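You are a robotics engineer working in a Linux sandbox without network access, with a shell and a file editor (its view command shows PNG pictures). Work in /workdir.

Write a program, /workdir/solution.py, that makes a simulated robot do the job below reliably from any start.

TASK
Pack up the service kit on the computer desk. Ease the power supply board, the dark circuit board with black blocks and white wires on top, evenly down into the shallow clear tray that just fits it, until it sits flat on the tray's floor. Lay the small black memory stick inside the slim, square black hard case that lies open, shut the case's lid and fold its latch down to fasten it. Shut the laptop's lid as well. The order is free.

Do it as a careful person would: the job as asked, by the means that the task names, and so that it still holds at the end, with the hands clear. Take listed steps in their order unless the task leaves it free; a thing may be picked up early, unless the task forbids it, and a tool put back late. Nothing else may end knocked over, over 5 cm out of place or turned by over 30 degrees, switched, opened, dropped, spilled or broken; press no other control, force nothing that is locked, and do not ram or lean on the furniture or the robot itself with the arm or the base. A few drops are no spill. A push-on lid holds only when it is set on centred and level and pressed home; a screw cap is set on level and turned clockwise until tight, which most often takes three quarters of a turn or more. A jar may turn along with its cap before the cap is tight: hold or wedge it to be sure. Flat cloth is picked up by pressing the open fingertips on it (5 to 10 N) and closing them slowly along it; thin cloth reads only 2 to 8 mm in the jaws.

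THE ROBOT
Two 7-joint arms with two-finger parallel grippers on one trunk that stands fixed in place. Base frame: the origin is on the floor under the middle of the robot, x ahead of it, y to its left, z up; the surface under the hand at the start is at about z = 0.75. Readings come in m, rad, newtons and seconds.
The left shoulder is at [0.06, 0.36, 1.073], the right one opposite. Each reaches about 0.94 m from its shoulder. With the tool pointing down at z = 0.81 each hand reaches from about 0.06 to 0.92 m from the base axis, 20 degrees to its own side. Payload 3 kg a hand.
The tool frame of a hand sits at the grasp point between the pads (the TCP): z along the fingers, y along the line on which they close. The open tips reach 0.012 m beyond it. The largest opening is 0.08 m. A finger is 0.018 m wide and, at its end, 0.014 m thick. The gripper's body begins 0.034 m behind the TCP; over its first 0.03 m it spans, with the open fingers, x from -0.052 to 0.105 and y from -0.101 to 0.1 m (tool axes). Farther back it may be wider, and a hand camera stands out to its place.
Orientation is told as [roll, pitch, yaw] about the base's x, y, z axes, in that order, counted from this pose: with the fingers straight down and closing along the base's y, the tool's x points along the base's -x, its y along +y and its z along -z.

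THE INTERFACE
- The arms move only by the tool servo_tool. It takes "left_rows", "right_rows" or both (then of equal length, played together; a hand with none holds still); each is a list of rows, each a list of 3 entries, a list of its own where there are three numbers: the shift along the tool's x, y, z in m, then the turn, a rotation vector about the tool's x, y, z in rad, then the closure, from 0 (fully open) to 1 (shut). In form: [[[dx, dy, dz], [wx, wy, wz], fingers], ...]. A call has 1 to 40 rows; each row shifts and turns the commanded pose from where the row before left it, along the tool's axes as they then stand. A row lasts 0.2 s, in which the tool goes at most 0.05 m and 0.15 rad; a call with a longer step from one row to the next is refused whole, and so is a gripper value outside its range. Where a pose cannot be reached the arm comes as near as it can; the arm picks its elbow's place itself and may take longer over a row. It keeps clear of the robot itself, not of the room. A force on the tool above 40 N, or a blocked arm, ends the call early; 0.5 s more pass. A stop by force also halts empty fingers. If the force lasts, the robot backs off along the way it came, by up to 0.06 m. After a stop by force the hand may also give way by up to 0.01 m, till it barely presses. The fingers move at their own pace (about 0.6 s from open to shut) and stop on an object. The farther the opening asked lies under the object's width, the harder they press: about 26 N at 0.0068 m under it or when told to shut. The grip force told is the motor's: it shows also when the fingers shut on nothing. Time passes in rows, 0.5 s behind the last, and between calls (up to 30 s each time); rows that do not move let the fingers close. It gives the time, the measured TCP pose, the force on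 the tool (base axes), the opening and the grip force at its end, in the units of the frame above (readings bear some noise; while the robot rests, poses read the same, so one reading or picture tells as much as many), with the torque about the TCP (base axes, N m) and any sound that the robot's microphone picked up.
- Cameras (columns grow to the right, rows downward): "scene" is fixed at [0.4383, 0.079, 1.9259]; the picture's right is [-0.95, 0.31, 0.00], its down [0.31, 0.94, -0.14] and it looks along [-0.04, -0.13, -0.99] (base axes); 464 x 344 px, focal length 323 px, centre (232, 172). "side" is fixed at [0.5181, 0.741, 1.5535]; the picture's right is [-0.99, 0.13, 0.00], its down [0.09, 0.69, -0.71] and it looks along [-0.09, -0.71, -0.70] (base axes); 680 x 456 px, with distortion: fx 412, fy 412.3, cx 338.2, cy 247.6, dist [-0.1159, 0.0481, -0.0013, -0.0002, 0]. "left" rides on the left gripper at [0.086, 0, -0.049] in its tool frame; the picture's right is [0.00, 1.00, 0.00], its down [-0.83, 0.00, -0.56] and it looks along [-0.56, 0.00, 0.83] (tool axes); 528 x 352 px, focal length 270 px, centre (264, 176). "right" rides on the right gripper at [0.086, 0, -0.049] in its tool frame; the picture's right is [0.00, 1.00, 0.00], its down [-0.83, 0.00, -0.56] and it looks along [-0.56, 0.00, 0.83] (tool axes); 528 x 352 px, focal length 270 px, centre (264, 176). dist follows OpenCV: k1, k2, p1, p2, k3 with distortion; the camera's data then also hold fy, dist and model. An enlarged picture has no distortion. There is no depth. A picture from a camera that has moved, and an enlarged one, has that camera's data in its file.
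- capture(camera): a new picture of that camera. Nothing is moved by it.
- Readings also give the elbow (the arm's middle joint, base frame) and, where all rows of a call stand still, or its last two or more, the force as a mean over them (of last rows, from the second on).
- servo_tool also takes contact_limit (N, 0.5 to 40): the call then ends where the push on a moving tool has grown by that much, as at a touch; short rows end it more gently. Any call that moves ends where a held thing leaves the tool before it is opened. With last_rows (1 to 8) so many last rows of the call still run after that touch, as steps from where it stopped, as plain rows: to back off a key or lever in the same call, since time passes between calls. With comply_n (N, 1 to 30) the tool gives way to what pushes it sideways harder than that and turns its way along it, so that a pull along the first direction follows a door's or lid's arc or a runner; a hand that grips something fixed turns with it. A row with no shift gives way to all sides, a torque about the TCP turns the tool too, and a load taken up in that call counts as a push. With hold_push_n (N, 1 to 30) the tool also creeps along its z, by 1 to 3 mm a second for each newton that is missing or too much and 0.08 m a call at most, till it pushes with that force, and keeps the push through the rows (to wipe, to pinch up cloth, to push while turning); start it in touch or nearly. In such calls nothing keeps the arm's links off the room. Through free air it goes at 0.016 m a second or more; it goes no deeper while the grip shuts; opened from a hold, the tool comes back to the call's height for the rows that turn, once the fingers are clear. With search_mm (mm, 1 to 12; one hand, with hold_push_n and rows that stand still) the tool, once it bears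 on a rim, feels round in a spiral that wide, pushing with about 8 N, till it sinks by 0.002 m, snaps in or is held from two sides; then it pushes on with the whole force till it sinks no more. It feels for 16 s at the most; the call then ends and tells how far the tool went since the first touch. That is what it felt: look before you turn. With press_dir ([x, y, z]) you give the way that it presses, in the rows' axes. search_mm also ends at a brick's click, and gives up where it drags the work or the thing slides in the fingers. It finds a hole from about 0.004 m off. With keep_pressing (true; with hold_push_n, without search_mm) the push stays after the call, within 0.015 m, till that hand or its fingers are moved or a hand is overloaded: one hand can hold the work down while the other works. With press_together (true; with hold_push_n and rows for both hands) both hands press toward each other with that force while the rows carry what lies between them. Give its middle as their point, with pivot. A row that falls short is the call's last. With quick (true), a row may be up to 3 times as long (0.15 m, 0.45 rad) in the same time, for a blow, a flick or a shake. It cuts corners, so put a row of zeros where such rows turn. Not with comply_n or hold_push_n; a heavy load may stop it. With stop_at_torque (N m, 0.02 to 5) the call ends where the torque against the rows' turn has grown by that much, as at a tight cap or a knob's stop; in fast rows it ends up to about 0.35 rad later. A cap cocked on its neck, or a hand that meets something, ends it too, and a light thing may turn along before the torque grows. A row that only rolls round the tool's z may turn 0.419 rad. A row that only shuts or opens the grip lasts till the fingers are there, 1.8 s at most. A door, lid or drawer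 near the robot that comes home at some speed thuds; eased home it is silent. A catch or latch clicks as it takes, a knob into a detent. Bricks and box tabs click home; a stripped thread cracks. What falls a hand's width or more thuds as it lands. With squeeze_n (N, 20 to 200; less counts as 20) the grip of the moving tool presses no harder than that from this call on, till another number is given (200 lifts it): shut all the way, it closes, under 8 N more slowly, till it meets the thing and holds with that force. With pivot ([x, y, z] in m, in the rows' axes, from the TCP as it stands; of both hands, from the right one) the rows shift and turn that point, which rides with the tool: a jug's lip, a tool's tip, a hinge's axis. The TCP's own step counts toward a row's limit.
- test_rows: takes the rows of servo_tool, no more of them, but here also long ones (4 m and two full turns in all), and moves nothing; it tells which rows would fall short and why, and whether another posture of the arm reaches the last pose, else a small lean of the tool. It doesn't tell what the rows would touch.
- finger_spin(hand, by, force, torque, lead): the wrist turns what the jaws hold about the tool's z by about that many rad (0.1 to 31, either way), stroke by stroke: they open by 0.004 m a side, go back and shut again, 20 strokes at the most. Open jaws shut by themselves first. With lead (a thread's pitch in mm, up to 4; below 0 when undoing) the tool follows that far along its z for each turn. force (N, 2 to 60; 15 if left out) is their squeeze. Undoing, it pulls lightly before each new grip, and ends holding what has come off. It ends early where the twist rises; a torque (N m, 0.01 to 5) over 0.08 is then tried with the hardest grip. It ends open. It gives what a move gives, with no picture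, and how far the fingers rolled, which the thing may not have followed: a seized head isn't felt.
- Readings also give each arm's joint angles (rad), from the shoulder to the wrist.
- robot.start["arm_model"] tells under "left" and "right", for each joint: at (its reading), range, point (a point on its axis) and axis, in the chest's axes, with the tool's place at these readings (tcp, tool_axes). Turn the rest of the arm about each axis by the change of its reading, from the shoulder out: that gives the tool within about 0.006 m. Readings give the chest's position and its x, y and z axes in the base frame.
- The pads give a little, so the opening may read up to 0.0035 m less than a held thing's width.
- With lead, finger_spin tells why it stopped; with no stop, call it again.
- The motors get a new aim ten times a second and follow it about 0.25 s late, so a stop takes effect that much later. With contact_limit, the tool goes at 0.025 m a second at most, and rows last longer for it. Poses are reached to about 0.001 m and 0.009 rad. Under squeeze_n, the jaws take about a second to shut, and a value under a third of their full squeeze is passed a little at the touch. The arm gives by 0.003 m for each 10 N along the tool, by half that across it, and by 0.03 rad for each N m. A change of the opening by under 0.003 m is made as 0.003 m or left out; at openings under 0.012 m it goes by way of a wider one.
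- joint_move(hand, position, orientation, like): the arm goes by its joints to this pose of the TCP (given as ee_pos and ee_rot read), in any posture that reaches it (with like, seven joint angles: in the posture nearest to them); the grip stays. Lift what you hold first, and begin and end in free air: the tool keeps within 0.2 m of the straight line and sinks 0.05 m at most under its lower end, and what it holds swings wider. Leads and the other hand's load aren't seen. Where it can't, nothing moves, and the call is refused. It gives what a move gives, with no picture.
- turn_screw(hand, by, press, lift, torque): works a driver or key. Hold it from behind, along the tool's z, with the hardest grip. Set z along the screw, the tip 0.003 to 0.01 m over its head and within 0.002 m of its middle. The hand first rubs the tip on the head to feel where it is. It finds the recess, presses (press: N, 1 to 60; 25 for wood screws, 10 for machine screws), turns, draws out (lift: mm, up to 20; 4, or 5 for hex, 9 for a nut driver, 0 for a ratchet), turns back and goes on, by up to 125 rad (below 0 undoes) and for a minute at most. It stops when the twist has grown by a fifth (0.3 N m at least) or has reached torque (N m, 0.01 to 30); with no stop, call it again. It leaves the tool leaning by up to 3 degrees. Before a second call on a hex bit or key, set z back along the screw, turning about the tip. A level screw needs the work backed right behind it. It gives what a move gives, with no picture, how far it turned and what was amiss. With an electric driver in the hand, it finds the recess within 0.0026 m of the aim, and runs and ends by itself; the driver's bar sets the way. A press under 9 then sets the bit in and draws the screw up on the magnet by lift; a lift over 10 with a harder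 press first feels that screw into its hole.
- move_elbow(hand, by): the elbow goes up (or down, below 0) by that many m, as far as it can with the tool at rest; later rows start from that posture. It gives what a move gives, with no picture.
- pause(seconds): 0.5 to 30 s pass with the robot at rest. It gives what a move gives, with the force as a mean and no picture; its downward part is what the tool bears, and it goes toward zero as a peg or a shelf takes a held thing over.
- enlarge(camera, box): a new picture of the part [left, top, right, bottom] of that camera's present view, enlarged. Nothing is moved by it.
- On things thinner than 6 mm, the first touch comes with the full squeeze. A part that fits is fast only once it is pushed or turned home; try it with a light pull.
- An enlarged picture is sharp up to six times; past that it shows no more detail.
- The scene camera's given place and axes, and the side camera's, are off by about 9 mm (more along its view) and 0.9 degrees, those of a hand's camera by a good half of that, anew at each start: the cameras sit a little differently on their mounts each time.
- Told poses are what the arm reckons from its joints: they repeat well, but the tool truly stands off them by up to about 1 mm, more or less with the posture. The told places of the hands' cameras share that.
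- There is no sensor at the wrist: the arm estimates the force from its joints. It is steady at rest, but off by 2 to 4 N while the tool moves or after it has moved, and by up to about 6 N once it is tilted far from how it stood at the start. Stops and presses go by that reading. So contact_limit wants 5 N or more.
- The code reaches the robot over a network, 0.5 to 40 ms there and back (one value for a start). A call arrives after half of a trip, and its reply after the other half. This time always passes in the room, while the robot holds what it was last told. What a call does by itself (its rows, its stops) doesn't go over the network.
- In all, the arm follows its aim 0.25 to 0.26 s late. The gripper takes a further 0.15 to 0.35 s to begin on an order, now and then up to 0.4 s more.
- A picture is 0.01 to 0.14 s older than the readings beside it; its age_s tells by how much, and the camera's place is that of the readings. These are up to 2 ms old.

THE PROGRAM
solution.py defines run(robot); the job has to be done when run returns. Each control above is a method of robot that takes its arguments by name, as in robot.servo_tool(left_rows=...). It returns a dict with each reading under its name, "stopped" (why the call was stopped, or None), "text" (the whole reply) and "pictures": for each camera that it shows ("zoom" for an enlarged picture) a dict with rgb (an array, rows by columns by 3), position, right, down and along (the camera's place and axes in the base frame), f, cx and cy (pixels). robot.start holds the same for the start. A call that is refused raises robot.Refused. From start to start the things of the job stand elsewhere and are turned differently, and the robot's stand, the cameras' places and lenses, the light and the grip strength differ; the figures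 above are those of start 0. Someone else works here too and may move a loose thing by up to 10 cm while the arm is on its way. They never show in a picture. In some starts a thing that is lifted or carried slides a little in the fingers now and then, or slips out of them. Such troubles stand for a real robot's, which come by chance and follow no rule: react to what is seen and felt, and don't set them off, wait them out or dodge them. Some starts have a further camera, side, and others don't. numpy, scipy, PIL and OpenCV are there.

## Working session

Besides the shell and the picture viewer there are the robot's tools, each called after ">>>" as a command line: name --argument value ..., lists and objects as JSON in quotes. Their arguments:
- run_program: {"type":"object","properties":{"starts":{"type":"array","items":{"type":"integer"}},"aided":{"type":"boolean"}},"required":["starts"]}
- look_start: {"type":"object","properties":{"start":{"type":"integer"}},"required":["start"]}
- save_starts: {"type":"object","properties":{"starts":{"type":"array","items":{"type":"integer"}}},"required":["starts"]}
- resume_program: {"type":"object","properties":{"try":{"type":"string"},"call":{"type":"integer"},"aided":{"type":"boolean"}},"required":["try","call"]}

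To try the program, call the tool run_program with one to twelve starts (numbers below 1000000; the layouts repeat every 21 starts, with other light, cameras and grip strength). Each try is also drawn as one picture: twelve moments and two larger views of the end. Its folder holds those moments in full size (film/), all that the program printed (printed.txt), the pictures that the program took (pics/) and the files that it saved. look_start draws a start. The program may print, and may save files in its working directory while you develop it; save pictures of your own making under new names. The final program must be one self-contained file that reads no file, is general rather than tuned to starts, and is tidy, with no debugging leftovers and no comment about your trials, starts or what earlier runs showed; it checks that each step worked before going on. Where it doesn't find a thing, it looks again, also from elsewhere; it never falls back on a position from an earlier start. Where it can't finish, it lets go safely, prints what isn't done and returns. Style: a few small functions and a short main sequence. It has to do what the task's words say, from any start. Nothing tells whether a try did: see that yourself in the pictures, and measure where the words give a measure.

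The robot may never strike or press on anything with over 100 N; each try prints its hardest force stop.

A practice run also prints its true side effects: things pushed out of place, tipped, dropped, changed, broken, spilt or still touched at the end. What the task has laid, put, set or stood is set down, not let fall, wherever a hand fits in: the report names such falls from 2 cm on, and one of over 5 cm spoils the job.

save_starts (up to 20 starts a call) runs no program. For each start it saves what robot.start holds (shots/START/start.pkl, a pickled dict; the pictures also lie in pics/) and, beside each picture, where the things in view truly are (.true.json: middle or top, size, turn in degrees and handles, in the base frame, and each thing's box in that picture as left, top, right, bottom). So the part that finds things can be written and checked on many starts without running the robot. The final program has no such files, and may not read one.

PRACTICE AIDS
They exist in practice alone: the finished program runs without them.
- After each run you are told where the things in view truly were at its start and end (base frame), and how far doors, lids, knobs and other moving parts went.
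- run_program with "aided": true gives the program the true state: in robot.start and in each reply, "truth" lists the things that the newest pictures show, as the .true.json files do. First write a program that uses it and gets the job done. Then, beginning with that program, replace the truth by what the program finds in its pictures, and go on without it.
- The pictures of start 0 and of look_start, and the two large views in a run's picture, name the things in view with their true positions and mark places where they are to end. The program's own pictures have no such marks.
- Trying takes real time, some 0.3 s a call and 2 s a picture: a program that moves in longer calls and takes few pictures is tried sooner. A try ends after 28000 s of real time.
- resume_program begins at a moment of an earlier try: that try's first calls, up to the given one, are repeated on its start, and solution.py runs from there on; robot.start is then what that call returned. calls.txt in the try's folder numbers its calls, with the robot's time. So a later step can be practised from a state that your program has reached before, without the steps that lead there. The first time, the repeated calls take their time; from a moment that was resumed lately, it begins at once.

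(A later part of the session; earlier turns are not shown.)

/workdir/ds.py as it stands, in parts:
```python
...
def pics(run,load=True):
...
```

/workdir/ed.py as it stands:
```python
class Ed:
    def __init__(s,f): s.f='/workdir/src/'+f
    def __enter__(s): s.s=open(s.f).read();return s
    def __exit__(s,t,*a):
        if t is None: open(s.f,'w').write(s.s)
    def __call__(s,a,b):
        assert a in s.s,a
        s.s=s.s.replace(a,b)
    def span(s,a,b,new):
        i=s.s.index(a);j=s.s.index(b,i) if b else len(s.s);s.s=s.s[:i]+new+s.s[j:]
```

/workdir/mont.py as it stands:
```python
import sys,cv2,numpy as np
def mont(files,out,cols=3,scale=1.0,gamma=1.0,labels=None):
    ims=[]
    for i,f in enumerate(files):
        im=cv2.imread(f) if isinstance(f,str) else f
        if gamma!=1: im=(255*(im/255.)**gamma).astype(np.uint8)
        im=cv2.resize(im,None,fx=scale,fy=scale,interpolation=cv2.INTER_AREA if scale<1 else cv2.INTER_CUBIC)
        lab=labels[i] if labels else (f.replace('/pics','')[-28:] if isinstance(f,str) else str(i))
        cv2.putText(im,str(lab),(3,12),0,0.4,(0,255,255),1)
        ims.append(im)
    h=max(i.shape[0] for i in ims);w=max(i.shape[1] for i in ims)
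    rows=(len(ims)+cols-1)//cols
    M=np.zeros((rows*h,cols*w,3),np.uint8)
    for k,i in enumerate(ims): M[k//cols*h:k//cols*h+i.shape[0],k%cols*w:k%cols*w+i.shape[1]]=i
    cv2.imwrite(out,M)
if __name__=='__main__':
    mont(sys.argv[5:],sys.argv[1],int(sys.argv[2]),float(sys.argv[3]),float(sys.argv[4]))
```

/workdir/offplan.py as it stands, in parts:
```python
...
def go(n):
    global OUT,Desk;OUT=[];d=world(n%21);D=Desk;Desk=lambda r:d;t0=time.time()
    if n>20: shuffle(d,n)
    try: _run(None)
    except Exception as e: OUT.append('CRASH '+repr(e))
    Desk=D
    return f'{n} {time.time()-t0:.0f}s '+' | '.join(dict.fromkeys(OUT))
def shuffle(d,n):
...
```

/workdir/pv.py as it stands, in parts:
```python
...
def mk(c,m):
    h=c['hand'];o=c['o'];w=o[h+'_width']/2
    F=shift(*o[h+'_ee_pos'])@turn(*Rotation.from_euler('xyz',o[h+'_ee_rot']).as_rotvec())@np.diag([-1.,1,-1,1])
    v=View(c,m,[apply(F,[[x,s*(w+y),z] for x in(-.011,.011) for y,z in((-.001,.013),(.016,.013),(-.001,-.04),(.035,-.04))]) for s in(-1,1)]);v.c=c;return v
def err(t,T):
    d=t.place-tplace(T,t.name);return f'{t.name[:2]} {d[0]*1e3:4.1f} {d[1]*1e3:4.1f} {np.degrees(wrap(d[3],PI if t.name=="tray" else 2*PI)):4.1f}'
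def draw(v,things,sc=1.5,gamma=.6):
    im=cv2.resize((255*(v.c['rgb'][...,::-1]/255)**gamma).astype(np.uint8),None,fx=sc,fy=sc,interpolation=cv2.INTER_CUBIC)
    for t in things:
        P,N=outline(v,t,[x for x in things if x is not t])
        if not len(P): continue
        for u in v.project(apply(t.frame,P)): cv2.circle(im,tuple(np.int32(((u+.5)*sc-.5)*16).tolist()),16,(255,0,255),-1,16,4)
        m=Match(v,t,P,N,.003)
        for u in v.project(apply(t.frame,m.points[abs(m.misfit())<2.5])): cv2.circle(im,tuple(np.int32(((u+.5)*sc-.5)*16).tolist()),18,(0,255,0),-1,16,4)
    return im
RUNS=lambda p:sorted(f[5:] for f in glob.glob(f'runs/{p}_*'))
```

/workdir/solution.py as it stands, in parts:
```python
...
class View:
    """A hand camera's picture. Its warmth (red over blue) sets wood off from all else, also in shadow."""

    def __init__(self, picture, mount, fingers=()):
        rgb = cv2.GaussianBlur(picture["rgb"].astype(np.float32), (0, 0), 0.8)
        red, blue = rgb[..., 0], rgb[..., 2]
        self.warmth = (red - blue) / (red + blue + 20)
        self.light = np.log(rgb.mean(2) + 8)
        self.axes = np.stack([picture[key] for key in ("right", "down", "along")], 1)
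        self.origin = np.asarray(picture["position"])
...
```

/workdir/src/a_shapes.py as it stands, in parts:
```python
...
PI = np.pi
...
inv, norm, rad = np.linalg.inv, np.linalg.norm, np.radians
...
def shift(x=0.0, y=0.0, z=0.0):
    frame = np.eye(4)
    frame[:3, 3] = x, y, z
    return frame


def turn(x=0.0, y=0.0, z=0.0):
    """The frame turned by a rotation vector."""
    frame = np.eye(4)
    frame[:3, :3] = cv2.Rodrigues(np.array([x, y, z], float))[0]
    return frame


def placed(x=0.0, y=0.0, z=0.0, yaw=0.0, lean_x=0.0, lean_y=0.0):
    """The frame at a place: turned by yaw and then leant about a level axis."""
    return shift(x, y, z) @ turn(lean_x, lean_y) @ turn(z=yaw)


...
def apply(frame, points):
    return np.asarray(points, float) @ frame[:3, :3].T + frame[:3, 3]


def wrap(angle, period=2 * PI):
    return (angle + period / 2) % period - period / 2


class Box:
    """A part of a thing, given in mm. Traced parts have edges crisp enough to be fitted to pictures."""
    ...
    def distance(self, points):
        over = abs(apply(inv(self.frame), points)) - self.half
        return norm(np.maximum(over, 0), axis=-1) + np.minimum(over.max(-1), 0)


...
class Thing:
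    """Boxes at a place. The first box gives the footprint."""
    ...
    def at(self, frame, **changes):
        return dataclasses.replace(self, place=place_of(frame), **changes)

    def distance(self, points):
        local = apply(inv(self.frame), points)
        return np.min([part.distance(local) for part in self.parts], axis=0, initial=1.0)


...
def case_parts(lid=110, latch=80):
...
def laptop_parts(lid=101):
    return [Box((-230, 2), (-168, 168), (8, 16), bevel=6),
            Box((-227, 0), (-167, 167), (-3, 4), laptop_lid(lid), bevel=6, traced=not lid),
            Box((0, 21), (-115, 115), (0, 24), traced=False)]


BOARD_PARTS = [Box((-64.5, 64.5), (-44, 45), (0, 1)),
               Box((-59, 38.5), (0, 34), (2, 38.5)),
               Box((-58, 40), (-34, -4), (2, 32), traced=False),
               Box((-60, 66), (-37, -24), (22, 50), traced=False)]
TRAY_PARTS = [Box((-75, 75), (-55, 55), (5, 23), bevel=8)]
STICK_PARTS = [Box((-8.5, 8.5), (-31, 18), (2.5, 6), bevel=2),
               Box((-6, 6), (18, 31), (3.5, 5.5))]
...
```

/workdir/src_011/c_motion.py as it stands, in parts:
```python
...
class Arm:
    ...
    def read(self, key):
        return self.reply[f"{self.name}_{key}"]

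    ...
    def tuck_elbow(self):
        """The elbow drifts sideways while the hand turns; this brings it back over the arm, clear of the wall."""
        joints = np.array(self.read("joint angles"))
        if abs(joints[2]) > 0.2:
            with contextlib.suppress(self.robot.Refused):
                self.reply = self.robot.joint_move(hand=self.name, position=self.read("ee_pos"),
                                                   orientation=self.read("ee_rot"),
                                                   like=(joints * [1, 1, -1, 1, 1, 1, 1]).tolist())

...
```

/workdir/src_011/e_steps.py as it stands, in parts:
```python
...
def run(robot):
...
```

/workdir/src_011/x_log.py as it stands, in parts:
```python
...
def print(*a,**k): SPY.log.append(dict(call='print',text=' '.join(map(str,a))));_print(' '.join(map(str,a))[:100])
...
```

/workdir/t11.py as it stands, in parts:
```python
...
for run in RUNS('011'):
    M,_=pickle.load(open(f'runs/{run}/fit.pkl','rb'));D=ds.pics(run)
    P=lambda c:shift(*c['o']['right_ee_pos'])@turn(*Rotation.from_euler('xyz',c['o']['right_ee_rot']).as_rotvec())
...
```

```bash
cd /workdir && cat > src/b_vision.py <<'E'


# ---------------------------------------------------------------- seeing

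LEVEL, FREE = [0, 1, 3], [0, 1, 2, 3, 4, 5]     # which numbers of a place a fit may change
GLARE = 1.45        # pixels by which the bright side of an edge eats into the dark one, per unit of log brightness


class Mount:
    """How a camera sits off its told place (shift, then turn), and how firmly that is known."""

    def __init__(self):
        self.offset = np.zeros(6)
        self.firmness = np.diag(1 / np.array([0.001, 0.001, 0.002, 0.0015, 0.0015, 0.0015]))


class View:
    """A hand camera's picture. Its warmth (red over blue) sets wood off from all else, also in shadow."""

    def __init__(self, picture, mount, fingers):
        red, _, blue = cv2.split(cv2.GaussianBlur(picture["rgb"].astype(np.float32), (0, 0), 0.8) + 10)
        self.warmth, self.light = (red - blue) / (red + blue), np.log(red + blue)
        self.axes = np.stack([picture[key] for key in ("right", "down", "along")], 1)
        self.origin = np.asarray(picture["position"])
        self.f, self.centre = picture["f"], np.array([picture["cx"], picture["cy"]]) - 0.5
        self.size = np.array(red.shape[::-1])
        self.mount, self.fingers = mount, fingers

    def local(self, points):
        offset = self.mount.offset
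        return ((points - self.origin) @ self.axes - offset[:3]) @ cv2.Rodrigues(offset[3:])[0]

    def project(self, points):
        local = self.local(points)
        return self.centre + self.f * local[..., :2] / np.maximum(local[..., 2:], 0.01)

    def scale(self, points):
        return self.f / np.maximum(self.local(points)[..., 2], 0.01)

    def beside(self, pixels, corners):
        """How far pixels lie outside the outline of a convex body."""
        ring = cv2.convexHull(self.project(corners).astype(np.float32))[:, 0]
        normals = outward(np.roll(ring, -1, 0) - ring)
        return (pixels @ normals.T - (ring * normals).sum(1)).max(-1)

    def shows(self, pixels, others, gap):
        """Which pixels lie in the picture and keep a gap to the fingers and to other things."""
        shown = ((pixels >= 4) & (pixels < self.size - 5)).all(-1)
        for corners in self.fingers + [apply(other.frame, part.corners) for other in others for part in other.parts]:
            shown &= self.beside(pixels, corners) > gap
        return shown


def outward(sides):
    return sides[:, ::-1] * [1, -1] / (norm(sides, axis=1, keepdims=True) + 1e-9)


def sample(image, pixels):
    return cv2.remap(image, pixels.astype(np.float32), None, cv2.INTER_LINEAR, borderMode=cv2.BORDER_REPLICATE)


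def outline(view, thing, others):
    """Points on the thing's free silhouette (in its own frame), their normals in the picture, which run lengthwise."""
    frame, spacing, pieces = thing.frame, thing.parts[0].half.max() / 14, []
    for part in (part for part in thing.parts if part.traced):
        pixels = view.project(apply(frame, part.corners))
        ring = cv2.convexHull(pixels.astype(np.float32), returnPoints=False)[:, 0]
        runs = part.corners[np.roll(ring, -1)] - part.corners[ring]
        counts = (norm(runs, axis=1) / spacing).astype(int)
        counts[counts < 4] = 0
        side = np.repeat(np.arange(len(ring)), counts)
        along = np.concatenate([(np.arange(n) + 1) / (n + 1) for n in counts])
        points = part.corners[ring[side]] + runs[side] * along[:, None]
        seen, gap = view.project(apply(frame, points)), 1.5 + 0.002 * view.scale(apply(frame, points))
        keep = view.shows(seen, others, gap)
        for sibling in (sibling for sibling in thing.parts if sibling is not part):
            keep &= view.beside(seen, apply(frame, sibling.corners)) > (0 if sibling.traced else gap)
        normals = outward(pixels[np.roll(ring, -1)] - pixels[ring])
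        pieces.append((points[keep], normals[side[keep]], abs(runs[side[keep]]).argmax(1) == 0))
    return [np.concatenate(column) for column in zip(*pieces)]


class Match:
    """A thing's outline points, each paired with the picture's best edge within reach (m)."""

    def __init__(self, view, thing, reach, points, normals, lengthwise):
        world = apply(thing.frame, points)
        pixels, scale = view.project(world), view.scale(world)
        span = np.minimum(reach * scale + 2.5, 60)[:, None]
        offsets = np.arange(-int(span.max()) - 2, int(span.max()) + 3)
        profile = sample(view.warmth, pixels[:, None] + offsets[:, None] * normals[:, None])
        slope = profile[:, 2:] - profile[:, :-2]
        before, here, after = slope[:, :-2], slope[:, 1:-1], slope[:, 2:]
        merit = here * (here >= before) * (here > after) * np.clip(1 - 0.6 * (offsets[2:-2] / span) ** 2, 0, 1)
        best = np.arange(len(points)), merit.argmax(1)
        bend = np.minimum(before[best] - 2 * here[best] + after[best], -1e-6)
        edges = pixels + normals * (offsets[2:-2][best[1]] + (before[best] - after[best]) / (2 * bend))[:, None]
        self.edges = edges + GLARE * normals * np.diff(sample(view.light, edges[:, None] + [[-3], [3]] * normals[:, None]))
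        self.good = merit[best] > 0.025
        self.weights = normals * (self.good / np.hypot(0.4, 0.0004 * scale))[:, None]
        self.view, self.thing, self.points, self.lengthwise = view, thing, points, lengthwise

    def misfit(self):
        return ((self.view.project(apply(self.thing.frame, self.points)) - self.edges) * self.weights).sum(1)

    def tally(self):
        """How many points lie on an edge and how many there are, crosswise and lengthwise."""
        hit = self.good & (abs(self.misfit()) < 2.5)
        return [np.bincount(ways, minlength=2) for ways in (self.lengthwise[hit], self.lengthwise)]


def share(tally):
    """How much of an outline was matched. Its ends count as much as its sides, and a few points count for little."""
    return np.sqrt(np.prod(tally[0] / (tally[1] + 5)))


def fit(things, views, others, loose=LEVEL, mount=None):
    """Moves the things, and the camera's mount if given, till the outlines lie on the edges; returns their tallies."""
    slack = np.tile(np.repeat([0.01, 0.2], 3)[loose], len(things))
    mount, size = mount or Mount(), len(slack)
    prior = mount.offset.copy()
    offsets = slice(6 if views[0].mount is mount else 0)

    def residuals(values):
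        for thing, place in zip(things, values[:size].reshape(len(things), -1)):
            thing.place[loose] = place
        mount.offset[offsets] = values[size:]
        errors = np.concatenate([match.misfit() for match in matches] + [[]]) / soft
        return np.concatenate([soft * np.sign(errors) * np.sqrt(np.log1p(errors ** 2)),
                               (values - start)[:size] / slack, mount.firmness @ (mount.offset - prior)])

    for reach, soft in ((0.012, 4), (0.005, 1.7), (0.003, 1)):
        outlines = [(view, thing, outline(view, thing, {*things, *others} - {thing})) for thing in things for view in views]
        matches = [Match(view, thing, reach, *traced) for view, thing, traced in outlines if len(traced[0])]
        start = np.concatenate([thing.place[loose] for thing in things] + [mount.offset[offsets]])
        result = least_squares(residuals, start, x_scale="jac", max_nfev=10, ftol=1e-3)
        residuals(result.x)
    mount.firmness = np.linalg.cholesky(inv(inv(result.jac.T @ result.jac)[size:, size:])).T
    return [sum((match.tally() for match in matches if match.thing is thing), np.zeros((2, 2))) for thing in things]


def likely_frames(thing, views, others, area):
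    """The frames on a flat box at which the thing's footprint stands out best."""
    part = thing.parts[0]
    cell = min(0.005, part.half[:2].min() / 3.5)
    pad = int(norm(part.half) / cell) + 5
    xs, ys = (np.arange(-half - pad * cell, half + pad * cell, cell) for half in area.half[:2])
    grid = apply(area.frame, np.stack(np.broadcast_arrays(xs[:, None], ys, part.frame[2, 3]), -1))
    maps = np.array([np.where(view.shows(view.project(grid), others, 1), sample(view.warmth, view.project(grid)), np.nan)
                     for view in views], np.float32)
    rim = [(np.roll([sign, along], axis) * part.half[:2], np.roll([sign, 0], axis))
           for axis in (0, 1) for sign in (-1, 1)
           for along in np.linspace(-0.75, 0.75, 2 + int(3 * part.half[1 - axis] / part.half[:2].max()))]
    yaws = np.arange(-thing.most_yaw, thing.most_yaw, rad(7.5))
    scores = np.zeros((len(yaws), len(xs) - 2 * pad, len(ys) - 2 * pad), np.float32)
    for (score, yaw), (point, normal) in itertools.product(zip(scores, yaws), rim):
        pair = (point + np.outer([-1.6, 2.6], normal * cell)) @ turn(z=yaw)[:2, :2].T
        inner, outer = (maps[:, i:i + score.shape[0], j:j + score.shape[1]] for i, j in pad + np.rint(pair / cell).astype(int))
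        score += np.nansum(np.tanh((outer - inner) / 0.2), 0)
    peaks = np.argwhere(scores == maximum_filter(scores, 9, mode=("wrap", "nearest", "nearest")))
    return [area.frame @ placed(xs[pad + i], ys[pad + j], 0, yaws[k] + way) @ shift(*-part.frame[:2, 3])
            for k, i, j in peaks[np.argsort(-scores[tuple(peaks.T)])[:5]]
            for way in np.arange(thing.ways) * 2 * PI / thing.ways]


def try_out(guess, views, others):
    """Fits a guess to each picture by itself, as the camera's mount may not be known yet; returns its share."""
    trials = [guess.at(guess.frame) for _ in views]
    tallies = np.array([fit([trial], [view], others)[0] for trial, view in zip(trials, views)])
    guess.place = np.average([trial.place for trial in trials], 0, [share(tally) ** 4 + 1e-9 for tally in tallies])
    return share(tallies.sum(0) + [[0], [3 * len(views)]])


def drift(first, second):
    """By how many pixels the edges in the middle of a picture have shifted in a later one."""
    reliefs = [np.tanh(20 * np.hypot(*np.gradient(view.light))) for view in (first, second)]
    likeness = cv2.matchTemplate(reliefs[1][20:-20, 124:-124], reliefs[0][60:-60, 164:-164], cv2.TM_CCOEFF_NORMED)
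    return norm(np.subtract(cv2.minMaxLoc(likeness)[3], 40))
E
python3 - <<'E'
from ed import Ed
with Ed('a_shapes.py') as e:
    e("""    place: np.ndarray = None
    on_wood: bool = True
""","""    ways: int = 1               # how many ways round it may stand on one footprint
    most_yaw: float = PI / 2    # of its footprint
    place: np.ndarray = None
""")
E
cat > t9.py <<'E'
exec(open('pv.py').read())
def search(t,V,o,area):
    G=[t.at(f) for f in likely_frames(t,V,o,area)];S=[try_out(g,V,o) for g in G];search.all=list(zip(S,G));return max(S),G[np.argmax(S)]
def go(run):
    D=[c for c in ds.pics(run) if c['hand']!='scene'][:11];T=D[-1]['T'];t0=time.time()
    M={'left':Mount(),'right':Mount()};V={h:[mk(c,M[h]) for c in D if c['hand']==h] for h in M};out=[run[-2:]]
    s,lap=search(Thing('laptop',laptop_parts(),most_yaw=.14),V['left'][:1],[],Box((350,850),(-150,350),(750,750)));out.append(f'L{s:.2f}/{max(a for a,b in search.all if norm((b.place-lap.place)[:2])>.02):.2f}')
    try_out(lap,V['left'],[]);found=[lap]
    for n,p,h,w in(('stick',STICK_PARTS,'left',2),('case',case_parts(),'right',4),('board',BOARD_PARTS,'right',2),('tray',TRAY_PARTS,'right',1)):
        s,t=search(Thing(n,p,ways=w),V[h][1:],found,Box((-300,150),(-700,310),(0,0),lap.frame));found.append(t)
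        alt=max([a for a,b in search.all if norm((b.place-t.place)[:2])>.03],default=0);fl=max([a for a,b in search.all if norm((b.place-t.place)[:2])<.03 and abs(wrap((b.place-t.place)[3]))>1],default=0)
        out.append(f'{n[0]}{s:.2f}/{fl:.2f}/{alt:.2f}')
        if n=='stick': q=fit(found,V['left'],[],mount=M['left'])
    q+=fit(found[2:],V['right'],[lap],mount=M['right'])
    pickle.dump((M,{t.name:t.place for t in found}),open(f'runs/{run}/fit.pkl','wb'))
    mont([draw(v,found,1) for v in V['left']+V['right']],f'v/{run}.png',3)
    return (' '.join(out)+' '+' '.join('%.2f'%share(x) for x in q)).replace('0.','.')+' | '+' | '.join(err(t,T) for t in found[1:])+f' {time.time()-t0:.0f}s'
for r in Pool(2).map(go,RUNS('011'),1): print(r)
E
sed -i 's/P,N=outline/P,N,W=outline/; s/m=Match(v,t,P,N,.003)/m=Match(v,t,.003,P,N,W)/; s/m.points\[abs(m.misfit())<2.5\]/m.points[m.good\&(abs(m.misfit())<2.5)]/' pv.py; OMP_NUM_THREADS=1 python3 t9.py
```

```text
22 L.61/.41 s.74/.68/.42 c.76/.41/.41 b.76/.67/.57 t.75/.39/.42 .92 .94 .86 .86 .87 | st  0.2  0.5  0.1 | ca -0.8  0.0  0.1 | bo -0.2 -1.0 -0.7 | tr -0.9 -0.2 -0.1 9s
23 L.79/.33 s.83/.70/.39 c.76/.44/.31 b.84/.67/.67 t.74/.42/.19 .95 .95 .91 .93 .73 | st  0.6  1.7 -1.1 | ca -0.8 -0.6 -0.5 | bo -0.3 -0.7 -0.7 | tr -0.7 -0.6  0.1 8s
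26 L.79/.26 s.82/.63/.42 c.86/.48/.42 b.79/.63/.49 t.82/.42/.06 .92 .91 .82 .90 .74 | st -2.2 -0.3  1.1 | ca -1.3  0.0 -0.3 | bo -1.2 -0.6 -0.3 | tr -0.6  0.2  0.4 8s
28 L.76/.39 s.79/.70/.38 c.83/.43/.38 b.82/.59/.52 t.78/.00/.22 .94 .94 .96 .92 .87 | st -0.7  2.3  0.6 | ca -0.1  3.3  0.4 | bo  0.6  2.1  0.3 | tr  0.1  2.1 -0.2 8s
31 L.58/.45 s.83/.69/.38 c.88/.47/.38 b.83/.59/.60 t.77/.39/.40 .95 .95 .96 .89 .85 | st -0.9 -0.1  0.0 | ca -0.3 -0.0  0.1 | bo  0.8 -0.6 -0.1 | tr  0.3 -0.3  0.4 8s
34 L.48/.40 s.37/.36/.34 c.69/.45/.33 b.82/.58/.59 t.80/.41/.41 .92 .24 .93 .91 .89 | st 257.6 117.0 36.3 | ca  2.2  2.0  0.6 | bo  3.2  0.7  0.1 | tr  3.7  0.8 -0.1 8s
38 L.56/.29 s.74/.68/.40 c.85/.50/.38 b.84/.62/.63 t.73/.38/.28 .89 .82 .92 .90 .79 | st  0.8  2.1 -0.5 | ca  1.3  0.7  0.3 | bo  2.0  0.8 -0.2 | tr  0.9  1.3  0.6 7s
39 L.78/.24 s.82/.71/.41 c.50/.49/.40 b.64/.61/.58 t.50/.41/.21 .95 .95 .69 .92 .90 | st  0.1  1.3  0.2 | ca  0.0 -3.0 -179.8 | bo  0.9 -0.4 -0.4 | tr  1.5 -0.7  0.0 8s
40 L.56/.41 s.84/.71/.34 c.60/.42/.36 b.70/.62/.57 t.69/.44/.40 .92 .91 .85 .91 .80 | st  0.7  1.6 -0.2 | ca  0.2  0.6 -0.3 | bo  1.1  0.3 -0.2 | tr  0.5  0.8  0.0 7s
44 L.56/.35 s.83/.72/.41 c.84/.47/.31 b.83/.66/.66 t.76/.40/.22 .95 .90 .90 .91 .77 | st -0.7  1.8 -0.1 | ca -0.8  0.2 -0.6 | bo -0.4 -1.2 -0.6 | tr -0.1 -1.6  0.1 8s
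52 L.58/.42 s.83/.68/.42 c.86/.49/.38 b.86/.59/.59 t.77/.41/.25 .92 .92 .86 .90 .83 | st -1.3 -0.5 -0.0 | ca -2.2 -1.7  0.1 | bo  0.4 -1.9  0.3 | tr -1.0 -0.2  0.6 8s
55 L.58/.35 s.84/.66/.39 c.69/.46/.34 b.79/.63/.58 t.85/.42/.00 .93 .96 .94 .82 .85 | st  0.6 -1.2 -0.6 | ca -0.1 -0.3  0.1 | bo  1.1 -0.5 -0.5 | tr -0.5 -0.2 -0.2 8s
```

```bash
cd /workdir && python3 - <<'E'
from ed import Ed
with Ed('b_vision.py') as e:
    e.span("def fit(","def likely_frames",'''def fit(thing, views, others, loose=LEVEL, learn=False):
    """Moves the thing and the camera's mount till the outline lies on the pictures' edges; returns the tally.

    The mount keeps what the pictures tell about it only if it is to learn."""
    mount, size = views[0].mount, len(loose)
    prior = mount.offset

    def residuals(values):
        thing.place[loose], mount.offset = values[:size], values[size:]
        errors = np.concatenate([match.misfit() for match in matches] + [[]]) / soft
        return np.concatenate([soft * np.sign(errors) * np.sqrt(np.log1p(errors ** 2)),
                               (thing.place - start) / np.repeat([0.01, 0.2], 3), mount.firmness @ (mount.offset - prior)])

    for reach, soft in ((0.012, 4), (0.005, 1.7), (0.003, 1)):
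        outlines = [(view, outline(view, thing, others)) for view in views]
        matches = [Match(view, thing, reach, *traced) for view, traced in outlines if len(traced[0])]
        start = thing.place.copy()
        result = least_squares(residuals, np.r_[start[loose], mount.offset], x_scale="jac", max_nfev=8, ftol=1e-3)
        residuals(result.x)
    tally = sum((match.tally() for match in matches), np.zeros((2, 2)))
    if learn:
        mount.firmness = np.linalg.cholesky(inv(inv(result.jac.T @ result.jac)[size:, size:])).T
    else:
        mount.offset = prior
    return tally


''')
    e.span("def try_out(","def drift","")
    e("for other in others for part in other.parts]:","for other in others if other.covers for part in other.parts]:")
    e("""    rim = [(np.roll""","""    for other in (other for other in others if other.name != "tray"):
        maps[:, other.distance(grid) < 0] = np.nan
    rim = [(np.roll""")
with Ed('a_shapes.py') as e:
    e("""    place: np.ndarray = None
""","""    covers: bool = True         # whether it hides edges in pictures
    place: np.ndarray = None
""")
s=open('t9.py').read()
s=s.replace("try_out(g,V,o)","share(fit(g,V,o))").replace("try_out(lap,V['left'],[])","q=[fit(lap,V['left'],[],learn=True)]").replace("if n=='stick': q=fit(found,V['left'],[],mount=M['left'])","q.append(fit(t,V[h][1:],found[:-1],learn=True))").replace("    q+=fit(found[2:],V['right'],[lap],mount=M['right'])\n","")
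open('t9.py','w').write(s)
E
OMP_NUM_THREADS=1 python3 t9.py
```

```text
22 L.86/.42 s.95/.83/.29 c.86/.50/.42 b.85/.58/.49 t.85/.41/.11 .92 .95 .85 .85 .85 | st  0.1  0.9 -0.1 | ca -1.8 -0.0  0.1 | bo -0.0 -1.6 -0.6 | tr -0.6 -0.4 -0.1 8s
23 L.86/.36 s.94/.77/.30 c.96/.49/.34 b.92/.75/.48 t.69/.42/.16 .95 .94 .96 .92 .69 | st  1.1  2.0 -0.8 | ca -0.8 -0.4 -0.6 | bo -0.5 -0.5 -0.8 | tr -1.0 -0.8  0.0 9s
26 L.85/.29 s.94/.79/.33 c.85/.47/.40 b.89/.71/.32 t.76/.38/.00 .92 .93 .84 .88 .76 | st -2.2 -0.3  1.2 | ca -2.4 -0.1 -0.3 | bo -1.4 -0.9 -0.5 | tr -0.4  0.3  0.4 9s
28 L.86/.43 s.91/.72/.31 c.94/.50/.37 b.93/.66/.44 t.83/.41/.13 .91 .91 .93 .92 .83 | st -1.1  2.7  0.6 | ca -0.0  2.5  0.0 | bo  0.6  2.6  0.4 | tr -0.4  2.2 -0.3 9s
31 L.86/.48 s.94/.79/.32 c.95/.48/.37 b.88/.56/.24 t.81/.42/.16 .94 .94 .95 .88 .81 | st -0.8 -0.2  0.1 | ca -0.4  0.1  0.1 | bo  0.8 -0.6 -0.0 | tr  0.3 -0.3  0.5 9s
34 L.76/.44 s.95/.77/.48 c.89/.44/.31 b.92/.59/.49 t.84/.40/.00 .92 .95 .89 .91 .84 | st  0.4  0.4 -0.7 | ca  2.4  2.3  0.5 | bo  3.1  0.8  0.1 | tr  3.5  0.5 -0.1 9s
38 L.86/.31 s.91/.80/.28 c.92/.49/.45 b.85/.59/.44 t.76/.40/.13 .88 .91 .92 .85 .76 | st  0.7  2.6 -0.2 | ca  0.9  0.6  0.2 | bo  2.5  1.2 -0.1 | tr  0.6  1.8  0.7 9s
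39 L.86/.15 s.95/.79/.36 c.92/.68/.45 b.90/.66/.46 t.91/.41/.20 .94 .95 .91 .90 .91 | st  0.0  1.6 -0.0 | ca -0.1  0.7  0.3 | bo  1.2 -0.2 -0.4 | tr  1.1 -0.3 -0.1 8s
40 L.86/.43 s.92/.81/.28 c.83/.51/.35 b.90/.66/.35 t.82/.44/.00 .93 .92 .84 .89 .83 | st  0.2  2.0  0.3 | ca  0.8 -0.1 -0.4 | bo  0.9  0.2 -0.4 | tr  0.6  0.6 -0.1 9s
44 L.86/.38 s.89/.80/.43 c.92/.50/.32 b.91/.74/.42 t.76/.39/.15 .95 .89 .92 .91 .76 | st -0.6  2.1 -0.1 | ca -0.7  0.5 -0.7 | bo -0.7 -1.0 -0.7 | tr -0.3 -1.7 -0.0 9s
52 L.84/.45 s.93/.74/.31 c.84/.49/.37 b.88/.59/.33 t.81/.41/.16 .93 .93 .84 .88 .81 | st -1.3  0.2 -0.0 | ca -2.4 -2.1  0.2 | bo  1.0 -1.4  0.4 | tr -1.2  0.1  0.7 9s
55 L.86/.43 s.95/.78/.34 c.93/.49/.38 b.80/.57/.33 t.82/.40/.00 .91 .95 .93 .81 .82 | st  0.7 -0.7 -0.8 | ca -0.2 -0.0  0.0 | bo  1.0  0.1 -0.4 | tr -0.7 -0.4 -0.3 9s
```

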